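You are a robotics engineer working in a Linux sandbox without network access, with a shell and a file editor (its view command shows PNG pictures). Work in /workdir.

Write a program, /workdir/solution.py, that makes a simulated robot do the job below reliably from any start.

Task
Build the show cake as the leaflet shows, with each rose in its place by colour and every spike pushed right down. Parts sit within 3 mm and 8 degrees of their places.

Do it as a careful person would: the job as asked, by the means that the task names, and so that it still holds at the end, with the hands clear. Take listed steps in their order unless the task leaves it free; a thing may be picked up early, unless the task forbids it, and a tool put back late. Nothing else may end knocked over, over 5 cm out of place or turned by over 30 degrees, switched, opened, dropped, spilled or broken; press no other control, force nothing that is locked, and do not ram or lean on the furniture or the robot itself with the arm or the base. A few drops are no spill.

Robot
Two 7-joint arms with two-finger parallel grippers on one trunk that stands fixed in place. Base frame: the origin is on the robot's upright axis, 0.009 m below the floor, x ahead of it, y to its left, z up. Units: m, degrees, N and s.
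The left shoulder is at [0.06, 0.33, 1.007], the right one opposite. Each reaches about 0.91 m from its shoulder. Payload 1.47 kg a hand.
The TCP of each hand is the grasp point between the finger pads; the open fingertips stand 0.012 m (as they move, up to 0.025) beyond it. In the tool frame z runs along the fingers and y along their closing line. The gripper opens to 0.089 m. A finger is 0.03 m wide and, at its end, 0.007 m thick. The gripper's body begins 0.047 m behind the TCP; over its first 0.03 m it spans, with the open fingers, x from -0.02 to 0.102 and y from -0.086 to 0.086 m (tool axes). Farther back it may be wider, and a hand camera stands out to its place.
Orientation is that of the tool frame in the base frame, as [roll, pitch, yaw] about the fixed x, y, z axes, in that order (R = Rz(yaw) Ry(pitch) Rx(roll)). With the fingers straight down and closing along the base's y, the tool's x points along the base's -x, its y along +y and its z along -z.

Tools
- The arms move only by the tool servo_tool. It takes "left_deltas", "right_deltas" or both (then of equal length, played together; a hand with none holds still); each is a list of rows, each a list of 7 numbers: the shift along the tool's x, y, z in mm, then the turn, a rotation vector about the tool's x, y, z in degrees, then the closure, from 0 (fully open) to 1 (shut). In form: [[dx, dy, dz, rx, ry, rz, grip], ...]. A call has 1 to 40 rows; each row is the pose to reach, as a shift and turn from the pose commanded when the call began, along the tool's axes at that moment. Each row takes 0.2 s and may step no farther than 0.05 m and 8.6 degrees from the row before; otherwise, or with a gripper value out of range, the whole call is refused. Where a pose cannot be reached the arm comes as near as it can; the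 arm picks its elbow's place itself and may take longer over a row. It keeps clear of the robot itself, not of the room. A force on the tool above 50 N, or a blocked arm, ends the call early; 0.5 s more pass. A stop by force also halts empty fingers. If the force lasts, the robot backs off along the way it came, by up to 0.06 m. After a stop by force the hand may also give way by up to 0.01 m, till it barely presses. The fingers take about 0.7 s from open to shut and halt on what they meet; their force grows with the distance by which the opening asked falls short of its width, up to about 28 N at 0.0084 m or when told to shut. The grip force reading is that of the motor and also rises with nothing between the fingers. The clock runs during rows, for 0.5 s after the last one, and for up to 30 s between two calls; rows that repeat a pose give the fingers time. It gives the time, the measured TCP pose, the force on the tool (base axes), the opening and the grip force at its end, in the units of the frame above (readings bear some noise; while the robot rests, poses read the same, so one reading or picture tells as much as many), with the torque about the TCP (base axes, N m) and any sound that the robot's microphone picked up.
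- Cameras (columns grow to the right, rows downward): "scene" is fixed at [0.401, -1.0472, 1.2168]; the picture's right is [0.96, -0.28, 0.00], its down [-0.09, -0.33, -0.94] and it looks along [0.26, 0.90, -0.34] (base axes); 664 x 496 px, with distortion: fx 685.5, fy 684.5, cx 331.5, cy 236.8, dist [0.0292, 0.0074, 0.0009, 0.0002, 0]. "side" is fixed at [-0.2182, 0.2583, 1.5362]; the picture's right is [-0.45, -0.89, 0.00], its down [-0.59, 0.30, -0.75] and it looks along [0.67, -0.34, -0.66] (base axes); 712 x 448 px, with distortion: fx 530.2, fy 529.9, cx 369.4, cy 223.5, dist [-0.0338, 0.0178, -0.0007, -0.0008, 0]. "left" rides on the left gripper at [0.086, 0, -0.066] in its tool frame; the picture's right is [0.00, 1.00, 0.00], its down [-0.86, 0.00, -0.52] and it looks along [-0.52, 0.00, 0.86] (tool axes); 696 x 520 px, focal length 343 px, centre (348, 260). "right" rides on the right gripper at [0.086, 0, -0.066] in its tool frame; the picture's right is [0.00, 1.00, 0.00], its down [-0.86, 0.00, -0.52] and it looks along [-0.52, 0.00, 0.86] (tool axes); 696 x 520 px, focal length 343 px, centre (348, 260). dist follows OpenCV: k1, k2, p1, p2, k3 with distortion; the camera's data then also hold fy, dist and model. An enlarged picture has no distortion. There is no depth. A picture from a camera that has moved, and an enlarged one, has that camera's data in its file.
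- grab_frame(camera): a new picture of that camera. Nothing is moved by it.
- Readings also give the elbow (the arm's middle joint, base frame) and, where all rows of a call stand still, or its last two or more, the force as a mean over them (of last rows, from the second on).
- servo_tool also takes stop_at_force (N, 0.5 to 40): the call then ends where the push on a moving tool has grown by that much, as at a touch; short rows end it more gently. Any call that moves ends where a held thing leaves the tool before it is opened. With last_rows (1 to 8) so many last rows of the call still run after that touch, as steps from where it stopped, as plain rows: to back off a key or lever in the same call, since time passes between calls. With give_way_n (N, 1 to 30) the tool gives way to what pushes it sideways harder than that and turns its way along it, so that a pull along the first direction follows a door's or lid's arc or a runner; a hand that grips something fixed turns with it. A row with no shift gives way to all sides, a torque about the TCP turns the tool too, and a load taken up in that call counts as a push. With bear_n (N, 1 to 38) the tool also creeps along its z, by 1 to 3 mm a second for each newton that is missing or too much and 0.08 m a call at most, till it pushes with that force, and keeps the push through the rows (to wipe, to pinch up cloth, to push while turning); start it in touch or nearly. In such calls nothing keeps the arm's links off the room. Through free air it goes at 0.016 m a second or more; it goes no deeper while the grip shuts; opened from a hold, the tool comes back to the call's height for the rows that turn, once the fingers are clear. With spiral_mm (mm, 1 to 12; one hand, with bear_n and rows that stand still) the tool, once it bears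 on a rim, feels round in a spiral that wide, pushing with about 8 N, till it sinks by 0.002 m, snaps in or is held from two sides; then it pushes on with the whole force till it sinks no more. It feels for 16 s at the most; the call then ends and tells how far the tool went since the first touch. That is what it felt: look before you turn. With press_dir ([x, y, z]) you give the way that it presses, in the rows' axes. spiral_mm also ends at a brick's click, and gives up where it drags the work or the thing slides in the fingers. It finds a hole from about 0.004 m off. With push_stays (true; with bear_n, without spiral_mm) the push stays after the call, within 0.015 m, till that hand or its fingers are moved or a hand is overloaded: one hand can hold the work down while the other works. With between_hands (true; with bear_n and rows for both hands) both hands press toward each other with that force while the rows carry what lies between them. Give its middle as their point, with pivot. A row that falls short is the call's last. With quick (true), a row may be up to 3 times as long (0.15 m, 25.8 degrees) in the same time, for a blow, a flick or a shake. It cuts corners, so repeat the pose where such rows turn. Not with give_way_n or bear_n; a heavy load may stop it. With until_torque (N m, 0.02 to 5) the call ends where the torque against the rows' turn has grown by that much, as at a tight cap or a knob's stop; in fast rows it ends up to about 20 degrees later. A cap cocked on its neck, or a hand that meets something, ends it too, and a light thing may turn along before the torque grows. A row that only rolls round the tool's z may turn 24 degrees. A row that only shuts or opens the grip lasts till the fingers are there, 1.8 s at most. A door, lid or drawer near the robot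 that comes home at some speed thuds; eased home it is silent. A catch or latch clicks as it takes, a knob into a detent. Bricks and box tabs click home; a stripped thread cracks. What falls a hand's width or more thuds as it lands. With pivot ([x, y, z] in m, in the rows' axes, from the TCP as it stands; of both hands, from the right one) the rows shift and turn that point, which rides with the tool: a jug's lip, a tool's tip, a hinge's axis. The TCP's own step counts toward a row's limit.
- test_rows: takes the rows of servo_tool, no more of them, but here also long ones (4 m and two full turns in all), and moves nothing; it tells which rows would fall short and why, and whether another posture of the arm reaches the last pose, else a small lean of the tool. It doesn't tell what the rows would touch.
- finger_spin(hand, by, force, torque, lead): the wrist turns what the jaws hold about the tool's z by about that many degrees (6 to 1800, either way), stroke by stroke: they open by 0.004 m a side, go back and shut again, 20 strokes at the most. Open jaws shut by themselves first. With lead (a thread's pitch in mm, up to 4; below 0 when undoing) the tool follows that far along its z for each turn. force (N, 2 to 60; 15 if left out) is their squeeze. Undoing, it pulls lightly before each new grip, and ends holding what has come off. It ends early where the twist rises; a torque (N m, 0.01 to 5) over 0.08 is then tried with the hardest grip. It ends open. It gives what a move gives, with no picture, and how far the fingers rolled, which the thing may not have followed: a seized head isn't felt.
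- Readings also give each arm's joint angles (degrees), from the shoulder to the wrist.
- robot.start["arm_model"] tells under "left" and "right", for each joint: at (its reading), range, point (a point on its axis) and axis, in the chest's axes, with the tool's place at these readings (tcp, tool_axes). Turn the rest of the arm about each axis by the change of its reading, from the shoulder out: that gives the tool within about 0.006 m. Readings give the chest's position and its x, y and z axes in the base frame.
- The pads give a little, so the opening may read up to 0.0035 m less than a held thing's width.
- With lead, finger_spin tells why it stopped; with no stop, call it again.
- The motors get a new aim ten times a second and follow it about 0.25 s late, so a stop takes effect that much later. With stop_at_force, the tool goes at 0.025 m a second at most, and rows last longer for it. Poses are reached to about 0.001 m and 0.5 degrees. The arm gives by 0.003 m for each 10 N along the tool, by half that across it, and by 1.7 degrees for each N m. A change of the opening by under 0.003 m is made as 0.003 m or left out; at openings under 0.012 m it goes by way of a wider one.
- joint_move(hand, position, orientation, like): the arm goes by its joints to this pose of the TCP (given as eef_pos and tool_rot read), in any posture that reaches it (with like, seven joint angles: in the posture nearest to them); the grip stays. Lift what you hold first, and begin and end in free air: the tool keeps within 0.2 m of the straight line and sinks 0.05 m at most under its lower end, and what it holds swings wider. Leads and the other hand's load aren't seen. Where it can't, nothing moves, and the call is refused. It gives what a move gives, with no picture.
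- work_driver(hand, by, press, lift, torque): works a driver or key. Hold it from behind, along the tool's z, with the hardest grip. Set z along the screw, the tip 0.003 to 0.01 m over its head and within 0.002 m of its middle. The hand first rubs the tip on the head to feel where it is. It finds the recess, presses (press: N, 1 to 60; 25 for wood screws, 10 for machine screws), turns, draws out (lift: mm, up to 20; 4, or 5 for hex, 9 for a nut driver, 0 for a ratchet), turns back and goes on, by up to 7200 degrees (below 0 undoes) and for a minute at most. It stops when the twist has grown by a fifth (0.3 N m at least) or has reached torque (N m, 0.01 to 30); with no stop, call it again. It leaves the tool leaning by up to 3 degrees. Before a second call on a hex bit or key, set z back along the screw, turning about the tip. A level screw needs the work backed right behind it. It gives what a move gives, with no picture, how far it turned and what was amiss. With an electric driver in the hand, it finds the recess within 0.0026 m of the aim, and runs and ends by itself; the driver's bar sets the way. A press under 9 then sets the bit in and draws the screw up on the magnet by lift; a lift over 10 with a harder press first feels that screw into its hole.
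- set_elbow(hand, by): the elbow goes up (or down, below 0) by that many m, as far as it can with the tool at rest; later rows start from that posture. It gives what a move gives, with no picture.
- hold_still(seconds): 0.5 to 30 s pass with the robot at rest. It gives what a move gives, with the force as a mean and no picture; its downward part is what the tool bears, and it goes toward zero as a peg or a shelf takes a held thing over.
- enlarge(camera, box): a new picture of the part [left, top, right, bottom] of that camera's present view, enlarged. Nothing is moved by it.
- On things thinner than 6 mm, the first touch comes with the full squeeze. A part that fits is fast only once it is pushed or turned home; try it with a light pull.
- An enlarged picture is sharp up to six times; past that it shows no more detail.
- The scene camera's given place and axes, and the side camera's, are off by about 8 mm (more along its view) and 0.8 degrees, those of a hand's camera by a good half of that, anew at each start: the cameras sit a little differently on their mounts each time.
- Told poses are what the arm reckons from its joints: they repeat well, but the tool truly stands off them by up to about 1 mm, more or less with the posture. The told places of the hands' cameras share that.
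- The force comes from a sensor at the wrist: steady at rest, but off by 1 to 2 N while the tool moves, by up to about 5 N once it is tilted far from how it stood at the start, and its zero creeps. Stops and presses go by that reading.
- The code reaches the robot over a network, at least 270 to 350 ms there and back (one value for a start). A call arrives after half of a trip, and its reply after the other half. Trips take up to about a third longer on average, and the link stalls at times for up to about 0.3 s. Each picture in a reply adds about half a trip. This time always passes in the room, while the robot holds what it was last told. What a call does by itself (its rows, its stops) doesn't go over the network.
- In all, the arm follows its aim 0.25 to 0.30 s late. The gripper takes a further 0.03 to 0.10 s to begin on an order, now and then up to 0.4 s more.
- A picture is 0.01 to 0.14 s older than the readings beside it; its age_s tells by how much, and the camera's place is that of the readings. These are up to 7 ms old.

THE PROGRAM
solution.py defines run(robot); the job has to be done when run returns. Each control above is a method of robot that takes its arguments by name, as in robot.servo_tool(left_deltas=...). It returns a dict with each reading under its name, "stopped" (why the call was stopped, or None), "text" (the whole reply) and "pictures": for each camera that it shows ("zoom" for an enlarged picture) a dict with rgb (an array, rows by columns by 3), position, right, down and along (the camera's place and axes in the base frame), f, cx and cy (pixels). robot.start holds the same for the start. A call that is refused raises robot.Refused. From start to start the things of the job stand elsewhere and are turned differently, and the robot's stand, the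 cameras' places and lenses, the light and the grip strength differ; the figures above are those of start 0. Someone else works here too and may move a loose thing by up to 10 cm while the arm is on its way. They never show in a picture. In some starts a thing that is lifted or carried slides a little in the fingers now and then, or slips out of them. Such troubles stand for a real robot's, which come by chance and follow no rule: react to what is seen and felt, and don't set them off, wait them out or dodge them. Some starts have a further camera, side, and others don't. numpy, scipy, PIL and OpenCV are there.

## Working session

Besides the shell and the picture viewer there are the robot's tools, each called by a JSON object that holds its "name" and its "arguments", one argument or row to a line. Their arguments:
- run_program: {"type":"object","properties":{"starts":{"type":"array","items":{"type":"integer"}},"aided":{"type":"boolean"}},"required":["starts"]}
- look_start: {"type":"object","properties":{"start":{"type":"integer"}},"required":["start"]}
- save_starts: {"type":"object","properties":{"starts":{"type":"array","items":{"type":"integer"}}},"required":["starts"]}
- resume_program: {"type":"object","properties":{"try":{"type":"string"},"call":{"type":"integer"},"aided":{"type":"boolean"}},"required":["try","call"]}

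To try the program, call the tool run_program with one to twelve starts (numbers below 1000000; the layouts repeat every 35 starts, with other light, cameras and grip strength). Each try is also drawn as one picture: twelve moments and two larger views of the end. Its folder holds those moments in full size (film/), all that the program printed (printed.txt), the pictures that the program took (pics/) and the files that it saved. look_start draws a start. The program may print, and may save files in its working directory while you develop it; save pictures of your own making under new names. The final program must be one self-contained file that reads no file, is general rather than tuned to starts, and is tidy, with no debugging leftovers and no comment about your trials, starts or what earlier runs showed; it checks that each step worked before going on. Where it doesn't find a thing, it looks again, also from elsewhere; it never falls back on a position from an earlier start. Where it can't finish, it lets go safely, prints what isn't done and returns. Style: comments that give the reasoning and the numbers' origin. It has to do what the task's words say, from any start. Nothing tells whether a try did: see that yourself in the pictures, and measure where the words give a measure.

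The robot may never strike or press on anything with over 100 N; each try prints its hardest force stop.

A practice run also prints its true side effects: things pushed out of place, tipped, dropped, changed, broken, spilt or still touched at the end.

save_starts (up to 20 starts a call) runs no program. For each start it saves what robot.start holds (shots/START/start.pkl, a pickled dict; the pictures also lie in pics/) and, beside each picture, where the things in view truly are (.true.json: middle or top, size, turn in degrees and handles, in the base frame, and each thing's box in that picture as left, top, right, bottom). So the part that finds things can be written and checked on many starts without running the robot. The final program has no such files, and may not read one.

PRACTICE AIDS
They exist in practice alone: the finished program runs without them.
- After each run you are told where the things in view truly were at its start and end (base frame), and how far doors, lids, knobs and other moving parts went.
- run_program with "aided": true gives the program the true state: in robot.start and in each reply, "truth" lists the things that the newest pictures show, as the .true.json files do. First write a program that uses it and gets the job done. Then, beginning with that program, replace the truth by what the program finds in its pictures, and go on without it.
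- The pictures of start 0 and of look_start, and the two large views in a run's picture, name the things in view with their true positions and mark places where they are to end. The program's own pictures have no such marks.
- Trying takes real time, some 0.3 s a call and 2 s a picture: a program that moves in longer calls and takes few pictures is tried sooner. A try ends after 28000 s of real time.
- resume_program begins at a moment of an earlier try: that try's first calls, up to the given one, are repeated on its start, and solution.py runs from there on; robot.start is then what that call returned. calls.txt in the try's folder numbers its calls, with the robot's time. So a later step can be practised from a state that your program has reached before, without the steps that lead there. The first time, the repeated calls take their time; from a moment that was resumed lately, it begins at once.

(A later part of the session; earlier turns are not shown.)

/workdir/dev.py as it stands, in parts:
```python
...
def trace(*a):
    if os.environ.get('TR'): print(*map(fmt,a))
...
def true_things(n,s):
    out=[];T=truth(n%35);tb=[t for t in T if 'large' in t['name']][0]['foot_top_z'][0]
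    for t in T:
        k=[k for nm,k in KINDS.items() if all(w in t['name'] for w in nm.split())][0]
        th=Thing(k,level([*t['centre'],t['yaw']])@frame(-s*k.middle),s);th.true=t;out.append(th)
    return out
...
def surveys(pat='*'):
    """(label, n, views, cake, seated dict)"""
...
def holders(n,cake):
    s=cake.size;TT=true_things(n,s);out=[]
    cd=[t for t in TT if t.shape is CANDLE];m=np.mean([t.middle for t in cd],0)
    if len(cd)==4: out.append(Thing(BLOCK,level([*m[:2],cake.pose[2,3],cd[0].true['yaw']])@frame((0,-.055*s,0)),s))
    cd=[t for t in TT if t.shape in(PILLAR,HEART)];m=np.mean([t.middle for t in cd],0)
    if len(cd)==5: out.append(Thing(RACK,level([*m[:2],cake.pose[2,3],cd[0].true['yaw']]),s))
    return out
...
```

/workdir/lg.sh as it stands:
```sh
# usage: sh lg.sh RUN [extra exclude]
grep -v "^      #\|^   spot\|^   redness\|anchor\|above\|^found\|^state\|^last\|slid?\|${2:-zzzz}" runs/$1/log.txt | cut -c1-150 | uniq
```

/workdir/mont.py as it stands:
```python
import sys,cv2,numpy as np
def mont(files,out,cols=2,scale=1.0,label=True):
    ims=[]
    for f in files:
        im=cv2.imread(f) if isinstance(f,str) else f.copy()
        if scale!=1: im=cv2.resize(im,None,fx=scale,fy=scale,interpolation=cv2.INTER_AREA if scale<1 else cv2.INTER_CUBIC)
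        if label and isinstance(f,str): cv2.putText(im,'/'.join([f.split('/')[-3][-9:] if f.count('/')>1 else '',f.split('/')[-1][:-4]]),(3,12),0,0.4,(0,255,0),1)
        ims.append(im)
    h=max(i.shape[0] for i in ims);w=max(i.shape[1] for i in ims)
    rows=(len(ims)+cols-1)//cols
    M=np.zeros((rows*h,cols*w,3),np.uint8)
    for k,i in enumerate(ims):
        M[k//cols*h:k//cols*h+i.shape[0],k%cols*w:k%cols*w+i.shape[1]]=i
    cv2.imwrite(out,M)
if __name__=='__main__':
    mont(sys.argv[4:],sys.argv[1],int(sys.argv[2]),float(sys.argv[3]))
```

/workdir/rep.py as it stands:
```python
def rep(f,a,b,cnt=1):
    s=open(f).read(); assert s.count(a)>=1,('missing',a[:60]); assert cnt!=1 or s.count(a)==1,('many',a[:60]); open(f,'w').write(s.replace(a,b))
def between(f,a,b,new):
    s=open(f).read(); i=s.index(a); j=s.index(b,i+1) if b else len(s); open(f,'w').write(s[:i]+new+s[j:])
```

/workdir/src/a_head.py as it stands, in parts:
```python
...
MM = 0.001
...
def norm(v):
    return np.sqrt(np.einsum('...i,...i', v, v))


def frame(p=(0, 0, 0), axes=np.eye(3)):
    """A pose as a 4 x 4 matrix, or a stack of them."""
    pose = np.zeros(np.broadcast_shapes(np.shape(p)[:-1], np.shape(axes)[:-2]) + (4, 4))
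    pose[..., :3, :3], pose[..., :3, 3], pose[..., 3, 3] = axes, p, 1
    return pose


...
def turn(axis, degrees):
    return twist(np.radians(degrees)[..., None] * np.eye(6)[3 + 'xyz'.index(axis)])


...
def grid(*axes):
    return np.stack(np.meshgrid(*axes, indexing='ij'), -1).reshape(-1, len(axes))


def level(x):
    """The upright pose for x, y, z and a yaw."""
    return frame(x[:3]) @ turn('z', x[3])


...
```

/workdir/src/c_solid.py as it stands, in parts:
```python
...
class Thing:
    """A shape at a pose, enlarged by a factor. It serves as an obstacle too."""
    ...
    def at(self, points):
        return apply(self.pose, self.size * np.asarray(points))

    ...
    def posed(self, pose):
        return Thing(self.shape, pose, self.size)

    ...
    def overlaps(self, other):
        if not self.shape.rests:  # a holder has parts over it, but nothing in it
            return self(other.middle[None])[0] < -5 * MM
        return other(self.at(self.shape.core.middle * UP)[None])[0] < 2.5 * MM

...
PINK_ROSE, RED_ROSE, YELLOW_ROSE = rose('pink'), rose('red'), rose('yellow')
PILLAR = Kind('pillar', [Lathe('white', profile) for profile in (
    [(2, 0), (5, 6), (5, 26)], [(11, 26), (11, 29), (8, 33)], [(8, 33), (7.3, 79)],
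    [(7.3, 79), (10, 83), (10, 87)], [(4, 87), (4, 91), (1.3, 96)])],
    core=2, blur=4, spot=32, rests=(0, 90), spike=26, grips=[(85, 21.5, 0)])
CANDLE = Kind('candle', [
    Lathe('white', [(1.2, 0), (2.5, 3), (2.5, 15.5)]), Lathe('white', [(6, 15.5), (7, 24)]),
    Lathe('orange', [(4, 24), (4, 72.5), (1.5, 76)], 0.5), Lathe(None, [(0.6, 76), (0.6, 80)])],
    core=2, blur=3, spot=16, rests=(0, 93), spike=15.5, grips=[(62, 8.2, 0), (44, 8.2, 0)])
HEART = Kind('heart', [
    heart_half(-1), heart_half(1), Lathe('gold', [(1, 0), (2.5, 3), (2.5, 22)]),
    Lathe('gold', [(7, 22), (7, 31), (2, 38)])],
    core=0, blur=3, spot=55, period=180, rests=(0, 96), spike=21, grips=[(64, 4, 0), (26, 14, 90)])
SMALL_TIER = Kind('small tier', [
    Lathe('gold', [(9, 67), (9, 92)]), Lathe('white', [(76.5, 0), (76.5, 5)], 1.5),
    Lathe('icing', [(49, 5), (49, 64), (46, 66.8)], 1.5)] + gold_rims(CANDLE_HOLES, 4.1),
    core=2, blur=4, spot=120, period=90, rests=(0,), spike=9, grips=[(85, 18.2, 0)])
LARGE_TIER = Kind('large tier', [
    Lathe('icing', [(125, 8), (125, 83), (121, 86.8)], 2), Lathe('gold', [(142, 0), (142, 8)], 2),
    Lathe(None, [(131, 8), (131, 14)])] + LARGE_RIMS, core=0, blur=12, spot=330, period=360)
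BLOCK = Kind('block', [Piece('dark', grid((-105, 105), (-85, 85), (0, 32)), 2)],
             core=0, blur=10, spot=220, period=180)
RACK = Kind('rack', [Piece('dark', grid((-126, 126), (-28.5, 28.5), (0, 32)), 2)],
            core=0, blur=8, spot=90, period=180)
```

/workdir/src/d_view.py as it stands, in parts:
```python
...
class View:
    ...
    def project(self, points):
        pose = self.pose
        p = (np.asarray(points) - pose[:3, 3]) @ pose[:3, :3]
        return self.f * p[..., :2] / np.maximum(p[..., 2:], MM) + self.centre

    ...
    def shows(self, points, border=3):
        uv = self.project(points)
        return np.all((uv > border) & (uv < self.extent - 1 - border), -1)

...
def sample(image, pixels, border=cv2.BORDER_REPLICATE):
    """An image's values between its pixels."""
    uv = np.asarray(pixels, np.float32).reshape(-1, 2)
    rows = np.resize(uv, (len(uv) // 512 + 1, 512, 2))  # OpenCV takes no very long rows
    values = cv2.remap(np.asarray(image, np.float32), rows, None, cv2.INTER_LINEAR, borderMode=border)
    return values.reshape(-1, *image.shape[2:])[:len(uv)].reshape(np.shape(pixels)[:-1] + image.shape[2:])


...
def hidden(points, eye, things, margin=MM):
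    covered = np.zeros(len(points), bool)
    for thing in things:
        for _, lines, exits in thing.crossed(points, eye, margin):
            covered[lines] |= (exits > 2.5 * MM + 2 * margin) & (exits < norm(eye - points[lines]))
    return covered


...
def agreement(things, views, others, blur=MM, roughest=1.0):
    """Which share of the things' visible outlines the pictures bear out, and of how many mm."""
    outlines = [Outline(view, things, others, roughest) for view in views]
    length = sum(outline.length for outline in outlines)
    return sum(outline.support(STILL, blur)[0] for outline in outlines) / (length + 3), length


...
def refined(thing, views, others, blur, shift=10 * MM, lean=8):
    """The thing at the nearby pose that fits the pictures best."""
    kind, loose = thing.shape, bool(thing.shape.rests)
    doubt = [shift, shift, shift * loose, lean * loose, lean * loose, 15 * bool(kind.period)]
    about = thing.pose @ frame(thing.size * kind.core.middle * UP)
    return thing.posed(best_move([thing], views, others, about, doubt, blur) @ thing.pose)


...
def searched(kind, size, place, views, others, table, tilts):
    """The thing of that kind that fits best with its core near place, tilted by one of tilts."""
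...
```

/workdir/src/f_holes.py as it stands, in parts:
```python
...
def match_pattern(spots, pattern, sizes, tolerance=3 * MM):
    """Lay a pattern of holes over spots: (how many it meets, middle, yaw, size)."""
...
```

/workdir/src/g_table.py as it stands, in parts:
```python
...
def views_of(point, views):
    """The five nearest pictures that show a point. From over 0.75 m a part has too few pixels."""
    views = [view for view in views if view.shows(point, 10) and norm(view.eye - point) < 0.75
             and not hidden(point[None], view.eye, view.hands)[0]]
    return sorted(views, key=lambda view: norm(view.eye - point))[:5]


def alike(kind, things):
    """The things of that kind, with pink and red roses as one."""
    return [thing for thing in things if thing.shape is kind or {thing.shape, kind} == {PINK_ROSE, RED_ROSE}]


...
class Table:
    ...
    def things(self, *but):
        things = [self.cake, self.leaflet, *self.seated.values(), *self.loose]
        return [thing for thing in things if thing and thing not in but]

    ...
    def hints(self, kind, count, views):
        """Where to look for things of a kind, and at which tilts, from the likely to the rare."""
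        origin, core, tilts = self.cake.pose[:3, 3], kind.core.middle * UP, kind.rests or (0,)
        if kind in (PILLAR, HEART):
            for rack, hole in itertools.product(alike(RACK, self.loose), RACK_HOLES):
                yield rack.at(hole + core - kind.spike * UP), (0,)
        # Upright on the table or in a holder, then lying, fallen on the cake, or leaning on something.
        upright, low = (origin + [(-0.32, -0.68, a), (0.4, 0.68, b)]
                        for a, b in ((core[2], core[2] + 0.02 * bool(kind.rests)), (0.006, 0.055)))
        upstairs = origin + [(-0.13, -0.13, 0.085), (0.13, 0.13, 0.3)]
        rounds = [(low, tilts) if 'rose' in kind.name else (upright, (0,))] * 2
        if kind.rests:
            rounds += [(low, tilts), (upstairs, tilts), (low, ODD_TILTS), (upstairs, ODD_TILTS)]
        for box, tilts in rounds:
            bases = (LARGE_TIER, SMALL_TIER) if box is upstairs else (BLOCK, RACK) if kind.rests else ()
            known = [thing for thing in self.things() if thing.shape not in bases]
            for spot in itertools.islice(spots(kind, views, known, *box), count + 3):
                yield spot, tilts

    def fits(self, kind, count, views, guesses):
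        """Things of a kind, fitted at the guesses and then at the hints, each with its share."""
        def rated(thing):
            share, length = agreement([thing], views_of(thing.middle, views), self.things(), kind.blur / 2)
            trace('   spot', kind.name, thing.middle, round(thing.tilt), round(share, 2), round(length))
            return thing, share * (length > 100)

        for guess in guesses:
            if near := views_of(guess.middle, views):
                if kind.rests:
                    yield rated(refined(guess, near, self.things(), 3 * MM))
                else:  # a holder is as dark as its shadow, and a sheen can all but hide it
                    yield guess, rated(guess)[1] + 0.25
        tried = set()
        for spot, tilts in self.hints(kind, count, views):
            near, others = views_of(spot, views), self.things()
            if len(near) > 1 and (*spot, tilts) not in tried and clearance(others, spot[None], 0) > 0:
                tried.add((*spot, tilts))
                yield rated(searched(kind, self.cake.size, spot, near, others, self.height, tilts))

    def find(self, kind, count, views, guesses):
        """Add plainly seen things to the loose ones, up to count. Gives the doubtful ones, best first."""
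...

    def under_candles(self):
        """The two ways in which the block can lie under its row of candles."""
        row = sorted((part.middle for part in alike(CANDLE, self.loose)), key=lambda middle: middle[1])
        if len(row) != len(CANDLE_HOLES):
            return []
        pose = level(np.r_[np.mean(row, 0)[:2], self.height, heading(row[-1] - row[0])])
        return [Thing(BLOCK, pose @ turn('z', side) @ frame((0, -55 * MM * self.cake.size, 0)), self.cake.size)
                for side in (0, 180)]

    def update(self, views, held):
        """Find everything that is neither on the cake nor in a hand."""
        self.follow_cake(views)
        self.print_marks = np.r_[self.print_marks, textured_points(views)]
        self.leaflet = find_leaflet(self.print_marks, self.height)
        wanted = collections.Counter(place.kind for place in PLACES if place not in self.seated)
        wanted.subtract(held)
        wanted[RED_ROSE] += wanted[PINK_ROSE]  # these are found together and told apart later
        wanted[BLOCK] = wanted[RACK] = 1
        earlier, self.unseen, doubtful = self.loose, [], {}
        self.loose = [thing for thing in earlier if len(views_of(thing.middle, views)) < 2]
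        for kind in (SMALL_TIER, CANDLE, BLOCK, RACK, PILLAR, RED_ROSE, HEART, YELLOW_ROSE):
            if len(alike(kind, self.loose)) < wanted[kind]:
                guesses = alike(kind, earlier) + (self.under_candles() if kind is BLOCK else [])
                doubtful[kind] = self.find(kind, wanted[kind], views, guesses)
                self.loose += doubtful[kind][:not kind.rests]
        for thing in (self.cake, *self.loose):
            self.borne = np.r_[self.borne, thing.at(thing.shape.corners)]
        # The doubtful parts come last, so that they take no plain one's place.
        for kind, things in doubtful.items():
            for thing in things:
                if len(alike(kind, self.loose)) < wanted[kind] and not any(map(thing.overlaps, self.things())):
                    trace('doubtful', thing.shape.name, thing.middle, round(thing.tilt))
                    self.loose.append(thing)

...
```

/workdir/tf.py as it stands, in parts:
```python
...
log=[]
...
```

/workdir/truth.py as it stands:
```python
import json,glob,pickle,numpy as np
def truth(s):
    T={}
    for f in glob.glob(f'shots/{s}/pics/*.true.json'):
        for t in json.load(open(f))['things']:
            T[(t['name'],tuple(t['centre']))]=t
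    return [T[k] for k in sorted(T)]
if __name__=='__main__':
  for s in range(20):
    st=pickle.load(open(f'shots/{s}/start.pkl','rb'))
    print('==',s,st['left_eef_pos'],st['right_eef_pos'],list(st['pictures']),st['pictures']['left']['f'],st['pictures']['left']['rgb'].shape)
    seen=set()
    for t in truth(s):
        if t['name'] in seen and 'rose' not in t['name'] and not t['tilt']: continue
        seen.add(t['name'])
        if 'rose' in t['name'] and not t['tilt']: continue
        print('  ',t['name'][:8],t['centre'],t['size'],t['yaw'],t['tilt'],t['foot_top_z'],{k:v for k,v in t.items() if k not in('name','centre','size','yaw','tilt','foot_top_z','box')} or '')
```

```bash
cd /workdir; sh lg.sh 016_start43 "depth\|leaflet\|^cake" | head -42; echo; grep -n "SETBACK" -B14 -A3 runs/016_start35/log.txt | grep -v "spot\|anchor" | cut -c1-160; echo; sh lg.sh 016_start79 | head -8
```

```text
calibration [580.9 -31.6 736.4] [-67.2 1.0] 0.40 139 [0.4 0.6 0.2 -1.5 2.4 0.6] [0.0 -0.1 -1.6 1.0 -0.1 -0.3]
inspect @75 red rose r:0.64/111 r:0.68/112 [-0.8 -0.4 -3.2] 3.07 4.08
plan rose 4 (red rose) right [0.545 -0.269 0.769] tilt0 cost 0.93 beta0 lean0 open 39.84
held @90 red rose r:0.67/129 l:0.67/45 [-0.5 0.5 0.2] 0.66 -0.00
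check @97 red rose r:0.72/112 l:0.75/105 [0.2 0.3 0.3] 0.01 0.00
inspect @102 pink rose r:0.64/112 r:0.60/111 [0.6 -1.5 -1.8] 6.59 3.61
plan rose 5 (pink rose) right [0.561 -0.326 0.769] tilt0 cost 0.88 beta0 lean0 open 39.84
held @117 pink rose r:0.64/123 l:0.68/43 [-1.2 0.8 0.9] 0.70 0.00
check @124 pink rose r:0.68/114 l:0.63/105 [0.0 -0.5 0.6] 0.17 -0.00
SETBACK the part for rose 1 (pink rose) is nowhere to be seen
inspect @400 yellow rose r:0.68/130 r:0.72/133 [0.5 -1.1 -3.3] 3.94 3.78
plan rose 3 (yellow rose) right [0.628 -0.444 0.755] tilt0 cost 0.58 beta0 lean0 open 39.84
SETBACK the fingers met something over the yellow rose
inspect @449 pink rose r:0.69/132 r:0.72/130 [0.8 0.6 -0.3] 1.99 1.08
plan rose 1 (pink rose) right [0.718 -0.265 0.757] tilt0 cost 0.58 beta0 lean0 open 39.84
held @464 pink rose r:0.68/125 l:0.73/38 [-0.7 0.3 -0.5] 4.12 0.15
check @471 pink rose r:0.70/114 l:0.69/109 [-0.1 0.4 -0.1] 0.02 -0.00
inspect @480 yellow rose r:0.68/134 r:0.74/129 [0.2 -0.7 -1.5] 4.66 4.78
plan rose 3 (yellow rose) right [0.627 -0.444 0.755] tilt0 cost 0.96 beta0 lean0 open 39.84
held @496 yellow rose r:0.70/122 l:0.78/67 [0.1 0.0 0.7] 0.15 -0.00
check @503 yellow rose r:0.75/112 l:0.79/107 [0.2 -0.1 -1.3] 0.07 0.00
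inspect @509 red rose r:0.71/135 r:0.70/134 [0.1 0.2 0.6] 58.76 60.53
plan rose 2 (red rose) right [0.671 -0.444 0.747] tilt60 cost 1.65 beta-36 lean24 open 39.84
held @525 red rose r:0.77/134 l:0.72/64 [-0.8 -0.4 -0.5] 0.22 -0.00
check @532 red rose r:0.72/110 l:0.75/107 [0.7 0.9 -0.0] 0.03 0.00
inspect @537 pillar l:0.52/178 l:0.77/185 [-0.3 0.4 -1.7] 1.12 0.91
plan pillar 1 right [0.520 0.189 0.790] tilt0 cost 0.27 beta0 lean0 open 32.02
held @552 pillar r:0.67/167 l:0.58/103 [-0.3 0.8 -0.1] 0.12 -0.00
check @559 pillar r:0.79/129 l:0.57/169 [-0.0 0.1 0.2] 1.04 0.00
inspect @566 pillar l:0.49/190 l:0.76/185 [-0.2 0.5 -2.6] 1.45 1.31
plan pillar 2 left [0.523 0.238 0.790] tilt0 cost 0.00 beta0 lean0 open 32.02
held @580 pillar l:0.77/165 r:0.78/101 [0.0 -1.3 0.4] 0.62 -0.00
lost @592 pillar r:0.63/151
check @594 pillar l:0.77/132 r:0.47/142 r:0.70/165 [-0.8 0.1 -0.0] 0.36 0.00
inspect @600 pillar l:0.52/189 l:0.85/160 [-0.1 -0.2 -1.2] 0.80 0.86
plan pillar 4 left [0.525 0.287 0.791] tilt0 cost 0.00 beta0 lean0 open 32.02
held @614 pillar l:0.69/172 r:0.79/113 [-0.2 0.1 -0.5] 0.07 0.00
check @621 pillar l:0.81/127 r:0.80/160 [-0.1 0.1 0.0] 0.20 -0.00
inspect @628 pillar l:0.69/190 l:0.80/168 [-0.3 -0.1 -0.8] 0.35 0.22
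plan pillar 3 left [0.528 0.336 0.791] tilt0 cost 0.00 beta0 lean0 open 32.02
held @644 pillar l:0.82/170 r:0.76/105 r:0.85/160 [-0.3 -0.1 -0.4] 0.72 0.00
check @652 pillar l:0.86/125 r:0.69/175 [-0.1 -0.3 0.7] 0.20 -0.00

420-      #350 t684/621 r joint [0.436 -0.548 1.151] lean10 w36.7 [-0.5 -0.1 0.0] 
421-      #351 t686/622 l joint [0.496 0.039 0.956] lean0 w30.1 [-1.0 0.4 0.6] 
422-      #352 t688/623 l joint [0.417 0.324 0.956] lean31 w30.1 [-0.1 -0.1 0.8] 
423-      #353 t689/624 l joint [0.417 0.324 0.926] lean31 w29.7 [-1.2 0.5 0.7] 
424-      #355 t692/626 l joint [0.475 0.262 0.926] lean31 w30.1 [-0.8 0.6 0.6] 
425-inspect @356 small tier l:0.61/433 l:0.62/436 [-0.0 0.8 -4.7] 0.72 1.18
426-plan the small tier left [0.415 0.264 0.785] tilt0 cost 0.10 beta0 lean0 open 29.36
427-      #357 t695/629 l servo [0.475 0.262 0.926] lean31 w30.1 [-0.9 0.6 0.8] 
428-      #358 t698/631 l joint [0.415 0.264 0.879] lean0 w30.1 [-0.8 0.2 0.9] 
429-last @359 small tier l:0.67/448 [-1.2 -0.5 -0.0]
430-      #360 t700/633 l servo [0.414 0.263 0.870] lean0 w30.1 [-0.8 0.4 0.7] 
431-      #361 t704/634 l servo [0.414 0.264 0.837] lean0 w29.7 [-1.0 0.2 1.0] 
432-      #362 t707/637 l servo [0.413 0.264 0.837] lean0 w17.8 [-1.2 0.4 0.9] 
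433-      #363 t709/639 l servo [0.414 0.263 0.879] lean0 w0.0 [-1.2 0.5 0.7] STOP stopped in row 8 (left hand): the held thing left the tool; the comman
434:SETBACK the small tier has left the left hand
435-state @363
436-      #364 t711/639 l servo [0.414 0.263 0.879] lean0 w88.6 [-1.2 0.4 0.6] 
437-      #365 t712/640 l joint [0.414 0.263 0.885] lean0 w88.6 [-1.3 0.6 0.7] 

calibration [579.1 21.4 732.7] [-85.1 1.0] 0.44 144 [0.6 -1.2 1.7 -2.1 0.1 -0.5] [0.3 1.2 -0.4 0.0 0.7 1.2]
cake 0.81
leaflet [0.797 0.056 0.733] 156 180.75 573.58 37.18
inspect @77 yellow rose r:0.55/121 r:0.65/139 [-4.4 -6.6 8.4] 4.76 60.88
inspect @81 yellow rose r:0.56/119 r:0.64/139 r:0.76/165 [-4.6 -6.5 8.2] 4.76 61.01
plan rose 3 (yellow rose) right [0.505 -0.517 0.743] tilt61 cost 1.52 beta-36 lean25 open 41.86
held @97 yellow rose r:0.84/148 l:0.72/89 [0.7 -0.3 0.0] 0.54 0.00
   depth 13.17 of 12.93 [0.2 0.1] [0.4 0.0 0.1]
```

```bash
cd /workdir && ls runs/016_start43/d*survey.pkl; grep -n "rose" runs/016_start43/log.txt | grep "spot\|found\|doubt" | head -60 | cut -c1-100
```

```text
runs/016_start43/d071_survey.pkl
runs/016_start43/d158_survey.pkl
runs/016_start43/d192_survey.pkl
runs/016_start43/d226_survey.pkl
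runs/016_start43/d260_survey.pkl
runs/016_start43/d294_survey.pkl
runs/016_start43/d328_survey.pkl
runs/016_start43/d362_survey.pkl
runs/016_start43/d396_survey.pkl
runs/016_start43/d442_survey.pkl
75:   spot red rose [0.546 -0.268 0.772] 3 0.76 541
77:found red rose [0.546 -0.268 0.772] 3 0.76
78:   spot red rose [0.560 -0.324 0.771] 7 0.72 513
80:found pink rose [0.560 -0.324 0.771] 7 0.72
81:   spot red rose [0.663 -0.446 0.740] 3 0.00 0
82:   spot red rose [0.561 -0.323 0.768] 5 0.74 170
83:   spot red rose [0.719 -0.266 0.758] 5 0.90 328
84:   spot red rose [0.682 -0.380 0.795] 92 0.10 726
85:   spot red rose [0.560 -0.325 0.770] 2 0.78 206
86:   spot red rose [0.668 -0.446 0.747] 69 0.44 8
87:   spot red rose [0.559 -0.322 0.769] 7 0.67 225
88:   spot red rose [0.721 -0.263 0.758] 19 0.91 398
89:   spot red rose [0.693 -0.371 0.778] 15 0.13 495
90:   spot red rose [0.560 -0.324 0.773] 9 0.83 349
99:   spot yellow rose [0.532 0.260 0.759] 30 0.15 419
100:   spot yellow rose [0.664 0.030 0.960] 53 0.09 469
101:   spot yellow rose [0.686 0.031 0.894] 2 0.07 672
102:   spot yellow rose [0.694 0.048 0.927] 72 0.10 521
103:   spot yellow rose [0.716 -0.052 0.809] 5 0.16 521
104:   spot yellow rose [0.532 0.265 0.809] 30 0.13 503
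105:   spot yellow rose [0.666 0.034 0.969] 42 0.10 458
106:   spot yellow rose [0.687 0.026 0.895] 33 0.08 599
107:   spot yellow rose [0.710 0.055 0.921] 47 0.10 446
108:   spot yellow rose [0.718 -0.059 0.808] 35 0.15 402
227:   spot red rose [0.717 -0.267 0.757] 6 0.87 293
228:   spot red rose [0.717 -0.267 0.758] 0 0.88 353
229:   spot red rose [0.717 -0.264 0.757] 13 0.87 325
230:   spot red rose [0.716 -0.267 0.759] 7 0.88 339
233:   spot yellow rose [0.682 -0.265 0.765] 14 0.08 452
234:   spot yellow rose [0.537 0.175 0.730] 2 0.27 513
235:   spot yellow rose [0.629 -0.091 0.948] 9 0.08 529
236:   spot yellow rose [0.631 -0.090 0.900] 14 0.06 693
237:   spot yellow rose [0.565 -0.088 0.973] 19 0.15 257
238:   spot yellow rose [0.446 -0.027 0.890] 50 0.08 483
239:   spot yellow rose [0.677 -0.264 0.768] 16 0.08 458
240:   spot yellow rose [0.540 0.178 0.735] 10 0.22 529
241:   spot yellow rose [0.615 -0.037 0.960] 71 0.13 282
242:   spot yellow rose [0.635 -0.093 0.899] 32 0.05 600
243:   spot yellow rose [0.561 -0.083 0.980] 30 0.17 236
244:   spot yellow rose [0.445 -0.027 0.891] 55 0.09 471
300:   spot yellow rose [0.252 0.273 0.730] 13 0.10 632
301:   spot yellow rose [0.251 0.223 0.727] 57 0.13 389
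302:   spot yellow rose [0.640 0.102 1.004] 8 0.18 99
303:   spot yellow rose [0.536 0.112 0.823] 10 0.15 573
304:   spot yellow rose [0.585 -0.162 0.847] 5 0.07 623
305:   spot yellow rose [0.239 0.275 0.729] 52 0.14 498
306:   spot yellow rose [0.303 0.244 0.781] 34 0.11 450
307:   spot yellow rose [0.638 0.102 1.005] 17 0.18 98
308:   spot yellow rose [0.521 0.090 0.786] 11 0.11 390
309:   spot yellow rose [0.587 -0.157 0.852] 24 0.08 594
363:   spot red rose [0.668 -0.444 0.748] 58 0.69 45
364:   spot red rose [0.668 -0.444 0.748] 59 0.69 45
367:   spot yellow rose [0.245 0.265 0.734] 52 0.15 502
368:   spot yellow rose [0.298 0.232 0.764] 9 0.09 395
369:   spot yellow rose [0.554 -0.149 0.840] 4 0.11 603
370:   spot yellow rose [0.514 -0.126 0.843] 11 0.13 622
371:   spot yellow rose [0.609 0.072 0.949] 78 0.14 497
372:   spot yellow rose [0.632 0.084 1.017] 12 0.09 423
373:   spot yellow rose [0.243 0.268 0.733] 52 0.16 460
374:   spot yellow rose [0.296 0.232 0.754] 18 0.08 331
```

```bash
cd /workdir && grep "leaflet\|found block\|found rack\|doubtful" runs/016_start43/log.txt | cut -c1-100| head -30; sed -n 60,76p runs/016_start43/log.txt | cut -c1-100; ls runs/016_start43/o071_survey*; python3 mont.py v/a.jpg 2 0.75 runs/016_start43/o071_survey{7,8,10,12}.jpg
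```

```text
leaflet [0.701 0.214 0.736] 208 334.86 722.89 41.98
leaflet [0.700 0.214 0.736] 322 336.44 720.06 46.38
leaflet [0.700 0.214 0.736] 347 340.64 730.81 39.83
leaflet [0.701 0.214 0.736] 378 342.67 738.77 33.90
leaflet [0.700 0.214 0.736] 430 338.79 738.77 30.01
leaflet [0.701 0.214 0.736] 501 337.97 739.43 28.54
leaflet [0.701 0.214 0.736] 541 339.01 738.44 30.57
leaflet [0.701 0.214 0.736] 556 339.42 737.82 31.60
leaflet [0.701 0.214 0.736] 562 339.61 739.41 30.19
leaflet [0.701 0.214 0.736] 564 339.64 739.41 30.23
   spot rack [0.439 0.178 0.752] 0 0.27 588
   spot rack [0.442 0.188 0.752] 0 0.26 568
   spot pillar [0.651 -0.431 0.788] 1 0.00 577
   spot pillar [0.662 -0.393 0.797] 5 0.03 574
   spot pillar [0.671 -0.321 0.796] 12 0.20 566
   spot pillar [0.688 -0.299 0.790] 4 0.00 642
   spot pillar [0.697 -0.261 0.783] 0 0.00 400
   spot pillar [0.525 0.287 0.793] 0 0.85 602
found pillar [0.525 0.287 0.793] 0 0.85
   spot pillar [0.520 0.189 0.793] 1 0.89 595
found pillar [0.520 0.189 0.793] 1 0.89
   spot pillar [0.528 0.336 0.793] 1 0.87 606
found pillar [0.528 0.336 0.793] 1 0.87
   spot pillar [0.522 0.238 0.793] 0 0.88 598
found pillar [0.522 0.238 0.793] 0 0.88
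   spot red rose [0.546 -0.268 0.772] 3 0.76 541
   redness 0.71
runs/016_start43/o071_survey0.jpg
runs/016_start43/o071_survey1.jpg
runs/016_start43/o071_survey10.jpg
runs/016_start43/o071_survey11.jpg
runs/016_start43/o071_survey12.jpg
runs/016_start43/o071_survey13.jpg
runs/016_start43/o071_survey14.jpg
runs/016_start43/o071_survey2.jpg
runs/016_start43/o071_survey3.jpg
runs/016_start43/o071_survey4.jpg
runs/016_start43/o071_survey5.jpg
runs/016_start43/o071_survey6.jpg
runs/016_start43/o071_survey7.jpg
runs/016_start43/o071_survey8.jpg
runs/016_start43/o071_survey9.jpg
```

View /workdir/v/a.jpg

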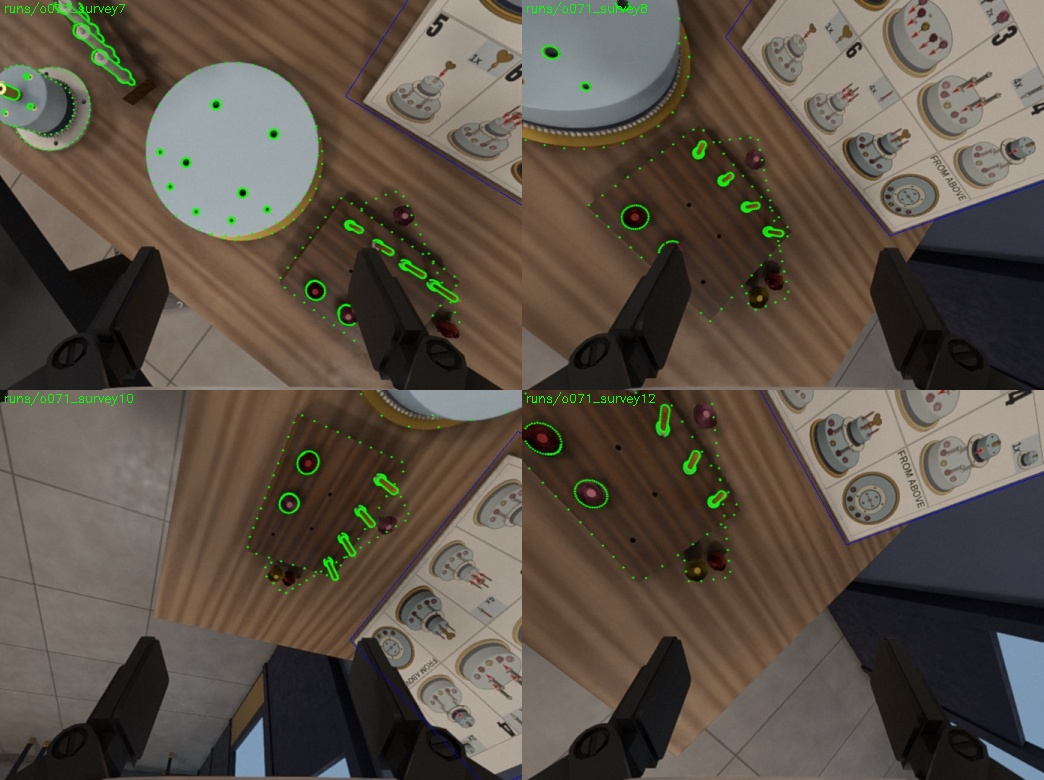

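```bash
cd /workdir && cat > e1.py <<'E'
from rep import *
f='src/g_table.py'
between(f,"    def under_candles(self):","    def update(self",'''    def under_row(self, holder, views):
        """The holder as its row of four parts tells it, if they still stand 50 mm apart."""
        kind, offset = (CANDLE, (0, 55 * MM, 0)) if holder is BLOCK else (PILLAR, (25 * MM, 0, 0))
        row, size = np.array([part.middle for part in alike(kind, self.loose)]), self.cake.size
        if len(row) != 4:
            return []
        count, middle, yaw, _ = match_pattern(row, grid((-75, -25, 25, 75), [0]) * MM * size, (0.9, 1.1), 6 * MM)
        ways = [Thing(holder, level([*middle[:2], self.height, yaw + side]) @ frame(size * np.array(offset)), size)
                for side in (0, 180) if count > 3.2]
        return sorted(ways, key=lambda way: self.rating(way, views))[-1:]

''')
rep(f,'''        def rated(thing):
            share, length = agreement([thing], views_of(thing.middle, views), self.things(), kind.blur / 2)
            trace('   spot', kind.name, thing.middle, round(thing.tilt), round(share, 2), round(length))
            return thing, share * (length > 100)

''','')
rep(f,'''    def fits(self, kind''','''    def rating(self, thing, views):
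        """Which share of a thing's outline the pictures bear out; 0 if they show too little of it."""
        share, length = agreement([thing], views_of(thing.middle, views), self.things(), thing.shape.blur / 2)
        trace('   spot', thing.shape.name, thing.middle, round(thing.tilt), round(share, 2), round(length))
        return share * (length > 100)

    def fits(self, kind''')
rep(f,'''                if kind.rests:
                    yield rated(refined(guess, near, self.things(), 3 * MM))
                else:  # a holder is as dark as its shadow, and a sheen can all but hide it
                    yield guess, rated(guess)[1] + 0.25
''','''                thing = refined(guess, near, self.things(), 3 * MM) if kind.rests else guess
                # A holder is as dark as its shadow, and a sheen can all but hide it.
                yield thing, self.rating(thing, views) + 0.35 * (not kind.rests)
''')
rep(f,'''                yield rated(searched(kind, self.cake.size, spot, near, others, self.height, tilts))
''','''                thing = searched(kind, self.cake.size, spot, near, others, self.height, tilts)
                yield thing, self.rating(thing, views)
''')
rep(f,'''(SMALL_TIER, CANDLE, BLOCK, RACK, PILLAR, RED_ROSE, HEART, YELLOW_ROSE):
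            if len(alike(kind, self.loose)) < wanted[kind]:
                guesses = alike(kind, earlier) + (self.under_candles() if kind is BLOCK else [])
                doubtful[kind] = self.find(kind, wanted[kind], views, guesses)
''','''(SMALL_TIER, CANDLE, BLOCK, RED_ROSE, PILLAR, RACK, PILLAR, HEART, YELLOW_ROSE):
            if not kind.rests and not alike(kind, self.loose):
                self.loose += self.under_row(kind, views)
            if len(alike(kind, self.loose)) < wanted[kind]:
                doubtful[kind] = self.find(kind, wanted[kind], views, alike(kind, earlier))
''')
f='src/c_solid.py'
rep(f,"            return self(other.middle[None])[0] < -5 * MM","""            inner = self.at(self.shape.middle + 0.6 * (self.shape.corners - self.shape.middle))
            return min(self(other.middle[None])[0], other(inner).min()) < -5 * MM""")
E
python3 e1.py; cat tf.py; nproc
```

```text
from dev import *
import dev
log=[]
dev.trace=lambda *a:log.append(a)
for pat in sys.argv[1:]:
  for lab,n,V,cake,seated in surveys(pat):
    log.clear();t0=time.time();TT=true_things(n,cake.size)+holders(n,cake)
    T=Table();T.cake=cake;T.seated=seated;T.update(V,[])
    same=lambda u,t:u.shape is t.shape and norm(u.middle-t.middle)<.014
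    want=collections.Counter(p.kind for p in PLACES if p not in seated);want[BLOCK]=want[RACK]=1
    want.subtract(u.shape for u in T.loose if any(same(u,t) for t in TT))
    lo={}
    for a in log:
        if a[0]=='found': lo[a[1][:3]]=min(lo.get(a[1][:3],1),a[4])
    print(lab,'t%d'%(time.time()-t0),'leaf',[round(a[5]) for a in log if a[0]=='leaflet'],' '.join('%s%d'%(k,v*100) for k,v in lo.items()),'DOUBT',*[a[1] for a in log if a[0]=='doubtful'],'MISS',*[k.name for k in (+want)],'EXTRA',*[(u.shape.name,u.middle) for u in T.loose if not any(same(u,t) for t in TT)],flush=True)
2
```

```bash
cd /workdir && (timeout 570 python3 tf.py '016_start4*' '016_start5*' '016_start9' > o1.txt 2>&1 &) ; timeout 560 python3 tf.py '016_start3*' '016_start79' '015*' > o2.txt 2>&1; sleep 5; cat o1.txt o2.txt | sed 's/leaf \[[0-9]*\]//; s/ DOUBT MISS EXTRA$//' | cut -c1-190
```

```text
016_start40/d071 t18  sma72 can52 pin59 red65 pil78 hea88 yel84
016_start43/d071 t16  sma75 can60 red75 pin71 pil84 hea68 yel80
016_start43/d158 t12  sma73 can59 red67 pin64 pil84 hea79 yel78
016_start43/d192 t13  sma81 can58 red69 pin68 pil85 hea75 yel73
016_start43/d226 t16  sma76 can60 red66 pil81 hea78 yel78 DOUBT MISS pink rose block EXTRA ('block', array([ 0.718, -0.284,  0.752]))
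016_start43/d260 t16  sma79 can59 red61 pil81 hea72 yel76 DOUBT MISS pink rose block EXTRA ('block', array([ 0.717, -0.284,  0.752]))
016_start43/d294 t13  sma77 can60 pin72 red65 pil81 hea75 yel77
016_start43/d328 t10  sma75 can60 pin67 red64 pil84 hea79 yel75
016_start43/d362 t14  sma82 can61 red69 pin63 pil81 hea73 yel70
016_start43/d396 t16  sma77 can62 red68 pil80 hea80 yel78 DOUBT MISS pink rose block EXTRA ('block', array([ 0.717, -0.284,  0.752]))
016_start43/d442 t14  sma79 can57 pin68 red64 pil79 hea78 yel73
016_start49/d073 t15  sma75 can64 red68 pin58 pil83 hea91 yel72
016_start49/d373 t11  sma77 can69 rac92 hea92 DOUBT MISS small tier EXTRA ('small tier', array([0.484, 0.264, 0.773]))
016_start51/d071 t17  sma52 can73 red66 pin65 pil64 hea80 yel74
016_start53/d071 t47  sma70 can53 red59 pin58 pil76 hea71 yel74 DOUBT candle MISS EXTRA
016_start9/d071 t15  sma79 can71 red57 pin67 pil87 hea84 yel73
016_start35/d071 t18  sma70 can68 pin65 red79 pil76 hea81 yel77
016_start35/d397 t12  sma70 can69 hea87
016_start36/d075 t16  sma75 can60 red73 pin69 pil81 hea84 yel84
016_start37/d072 t16  sma56 can65 red60 pin69 pil75 hea82 yel78
016_start79/d073 t16  sma64 can68 pin69 red56 pil75 hea85 yel74
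016_start79/d203 t100  sma81 can73 red59 pil64 DOUBT pillar pillar heart MISS pink rose pillar heart EXTRA ('pillar', array([0.415, 0.098, 0.89 ])) ('pillar', array([0.42 , 0.122, 0.866])) (
015_start12/d075 t16  sma76 can66 red65 pin59 pil83 hea81 yel74
015_start13/d075 t14  sma72 can61 red66 pin69 pil80 hea88 yel84
015_start13/d145 t17  sma76 can68 red68 pin73 pil81 hea86 yel80
015_start13/d217 t18  sma72 can63 red64 pil76 hea81 yel77 DOUBT MISS pink rose EXTRA
015_start13/d312 t9  sma74 can63 pin51 pil74 hea81 DOUBT MISS pink rose EXTRA ('pink rose', array([ 0.577, -0.505,  0.743]))
015_start15/d071 t14  sma79 can70 red73 pin64 pil84 hea85 yel66
015_start38/d071 t10  sma78 can60 red65 pin58 pil84 hea93 yel80
015_start39/d073 t10  sma76 can62 red65 pin64 pil83 hea87 yel83
015_start41/d071 t10  sma63 can68 red68 pin61 pil82 hea78 yel79
015_start42/d072 t11  sma79 can62 red73 pin71 pil81 hea79 yel73
015_start45/d071 t10  sma82 can66 red71 pin71 pil86 hea86 yel82
015_start45/d119 t10  sma82 can72 red73 pin68 pil79 hea87 yel75 DOUBT MISS red rose EXTRA ('red rose', array([ 0.539, -0.439,  0.733]))
015_start54/d074 t11  sma77 can58 pin67 red67 pil74 hea86 yel59
015_start9/d071 t10  sma79 can72 red57 pin68 pil87 hea85 yel73
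```

```bash
cd /workdir && cat > t4.py <<'E'
from dev import *
def unevenness(way,row_mid,views):
    """how much the far cells differ from those round the parts"""
    top=way.at(way.shape.middle+way.shape.core.half*grid(np.linspace(-.9,.9,19),np.linspace(-.85,.85,13),[1]))
    d=norm((top[:,None]-row_mid)[...,:2]).min(1); sure=d<.024
    out=[]
    for v in views_of(way.middle,views):
        seen=v.shows(top)&~hidden(top,v.eye,v.hands+OT)
        if (seen&sure).sum()>5 and (seen&(d>.04)).sum()>5:
            c=np.log(sample(v.rgb,v.project(top))+5)
            out.append(norm(np.median(c[seen&sure],0)-np.median(c[seen&(d>.04)],0)))
    return np.mean(out) if out else 9
res=[]
for pat in ('014*','015*','016*'):
  for lab,n,V,cake,seated in surveys(pat):
    TT=true_things(n,cake.size);s=cake.size;OT=[t for t in TT if t.shape in(CANDLE,PILLAR,SMALL_TIER,LARGE_TIER)];r=[]
    for h in holders(n,cake):
        kind=CANDLE if h.shape is BLOCK else PILLAR
        row=np.array([t.middle for t in TT if t.shape is kind]);m=row.mean(0)
        w=h.posed(frame(m)@turn('z',180)@frame(-m)@h.pose)
        r+=[unevenness(x,row,V) for x in(h,w)]
    res.append(r)
    if min(r[1]-r[0],r[3]-r[2])<.3: print(lab,np.round(r,2))
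print(len(res),np.max(res,0),np.min(res,0))
E
timeout 500 python3 t4.py
```

```text
016_start43/d158 [0.27 0.69 0.26 0.47]
016_start43/d192 [0.29 0.77 0.27 0.42]
016_start43/d226 [0.28 0.72 0.26 0.44]
016_start43/d328 [0.23 0.63 0.28 0.54]
016_start43/d362 [0.22 0.66 0.28 0.44]
016_start43/d396 [0.32 0.62 0.31 0.46]
016_start43/d442 [0.25 0.56 0.19 0.42]
016_start79/d203 [0.39 0.81 0.27 0.57]
39 [0.438 1.97  0.454 1.341] [0.094 0.557 0.093 0.415]
```

```bash
cd /workdir && cat > e1.py <<'E'
from rep import *
f='src/g_table.py'
rep(f,'''        return sorted(ways, key=lambda way: self.rating(way, views))[-1:]
''','''
        def mismatch(way):
            """On the right side of the row, the top has the same colour as round the parts."""
            top = way.at(holder.middle + holder.core.half * grid(*[np.linspace(-0.9, 0.9, 16)] * 2, [1]))
            away, steps = norm((top[:, None] - row)[..., :2]).min(1), []
            for view in views_of(way.middle, views):
                seen = view.shows(top) & ~hidden(top, view.eye, view.hands + self.things())
                colours = np.log(sample(view.rgb, view.project(top)) + 5)
                close, far = colours[seen & (away < 0.024)], colours[seen & (away > 0.04)]
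                if min(len(close), len(far)) > 5:
                    steps.append(norm(np.median(close, 0) - np.median(far, 0)))
            return np.mean(steps or [np.inf])

        return sorted(ways, key=mismatch)[:1]
''')
E
python3 e1.py; timeout 300 python3 tf.py '016_start43' | cut -c1-150;  sh lg.sh 016_start79 "depth" | sed -n 14,42p; grep -n "cake" runs/016_start79/log.txt | head
```

```text
016_start43/d071 t11 leaf [42] sma75 can60 red75 pin71 pil84 hea68 yel80 DOUBT MISS EXTRA
016_start43/d158 t9 leaf [52] sma73 can59 red67 pin64 pil84 hea79 yel78 DOUBT MISS EXTRA
016_start43/d192 t8 leaf [54] sma81 can58 red69 pin68 pil85 hea75 yel73 DOUBT MISS EXTRA
016_start43/d226 t9 leaf [63] sma76 can60 pin70 red66 pil81 hea78 yel78 DOUBT MISS EXTRA
016_start43/d260 t9 leaf [41] sma79 can59 pin69 red61 pil81 hea72 yel76 DOUBT MISS EXTRA
016_start43/d294 t9 leaf [50] sma77 can60 pin72 red65 pil81 hea75 yel77 DOUBT MISS EXTRA
016_start43/d328 t9 leaf [52] sma75 can60 pin67 red64 pil84 hea79 yel75 DOUBT MISS EXTRA
016_start43/d362 t9 leaf [56] sma82 can61 red69 pin63 pil81 hea73 yel70 DOUBT MISS EXTRA
016_start43/d396 t9 leaf [29] sma77 can62 pin74 red68 pil80 hea80 yel78 DOUBT MISS EXTRA
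016_start43/d442 t9 leaf [34] sma79 can57 pin68 red64 pil79 hea78 yel73 DOUBT MISS EXTRA
plan rose 4 (red rose) right [0.559 -0.328 0.767] tilt0 cost 0.88 beta0 lean0 open 41.86
held @150 red rose r:0.64/131 l:0.66/53 [0.3 -0.7 1.3] 0.36 0.00
check @157 red rose r:0.68/121 l:0.70/115 [-0.3 0.1 0.3] 0.05 0.00
inspect @165 pink rose r:0.76/158 r:0.71/144 [-0.6 -0.4 1.7] 58.84 59.13
plan rose 1 (pink rose) left [0.443 -0.300 0.744] tilt59 cost 1.27 beta-11 lean47 open 41.86
lost @179 pink rose l:0.08/119
lost @181 pink rose r:0.13/57
lost @184 pink rose r:0.05/50
cake -0.01
cake moved? [-0.0 -0.1 -0.0 -3.3] 0.76
leaflet [0.797 0.056 0.733] 223 180.29 573.18 37.11
held @209 pink rose l:0.63/150 r:0.60/33 [0.7 -0.5 -0.4] 0.58 0.00
check @216 pink rose l:0.69/121 r:0.64/115 [-0.1 0.1 -0.4] 0.02 0.00
inspect @222 red rose r:0.65/168 r:0.58/163 [-1.2 0.8 -0.1] 174.66 179.40
plan rose 2 (red rose) NONE [0.391 -0.133 0.753] 179.40
plan relay right [0.391 -0.133 0.753] tilt179 cost 5.05 beta-120 lean60 open 41.86
inspect @245 red rose r:0.60/166 r:0.71/171 [0.8 5.9 -3.3] 89.98 89.75
plan rose 2 (red rose) right [0.510 -0.475 0.748] tilt89 cost 2.41 beta-36 lean53 open 41.86
held @261 red rose r:0.77/149 l:0.71/102 [0.4 -1.2 0.3] 0.39 0.00
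check @268 red rose r:0.70/117 l:0.71/117 [0.3 -0.3 -1.1] 0.09 -0.00
inspect @273 pillar l:0.87/170 l:0.88/168 [0.5 -1.6 1.2] 0.40 0.45
plan pillar 1 left [0.638 0.248 0.790] tilt0 cost 0.06 beta-11 lean11 open 33.49
held @287 pillar l:0.73/156 r:0.82/110 [-0.6 0.1 -0.8] 0.47 0.00
check @294 pillar l:0.82/156 r:0.80/172 [0.2 0.2 -0.3] 0.30 -0.00
inspect @301 pillar l:0.43/174 l:0.88/169 [0.3 -1.8 0.7] 1.37 0.55
plan pillar 2 left [0.646 0.300 0.790] tilt0 cost 0.00 beta0 lean0 open 33.49
held @315 pillar l:0.77/159 r:0.79/114 [0.5 0.8 0.4] 0.10 -0.00
check @323 pillar l:0.72/146 r:0.75/178 [0.0 -0.7 0.1] 0.43 -0.00
inspect @330 pillar l:0.83/171 l:0.87/170 [-1.3 0.8 2.0] 2.88 0.22
42:cake 0.81
228:cake -0.01
229:cake moved? [-0.0 -0.1 -0.0 -3.3] 0.76
```

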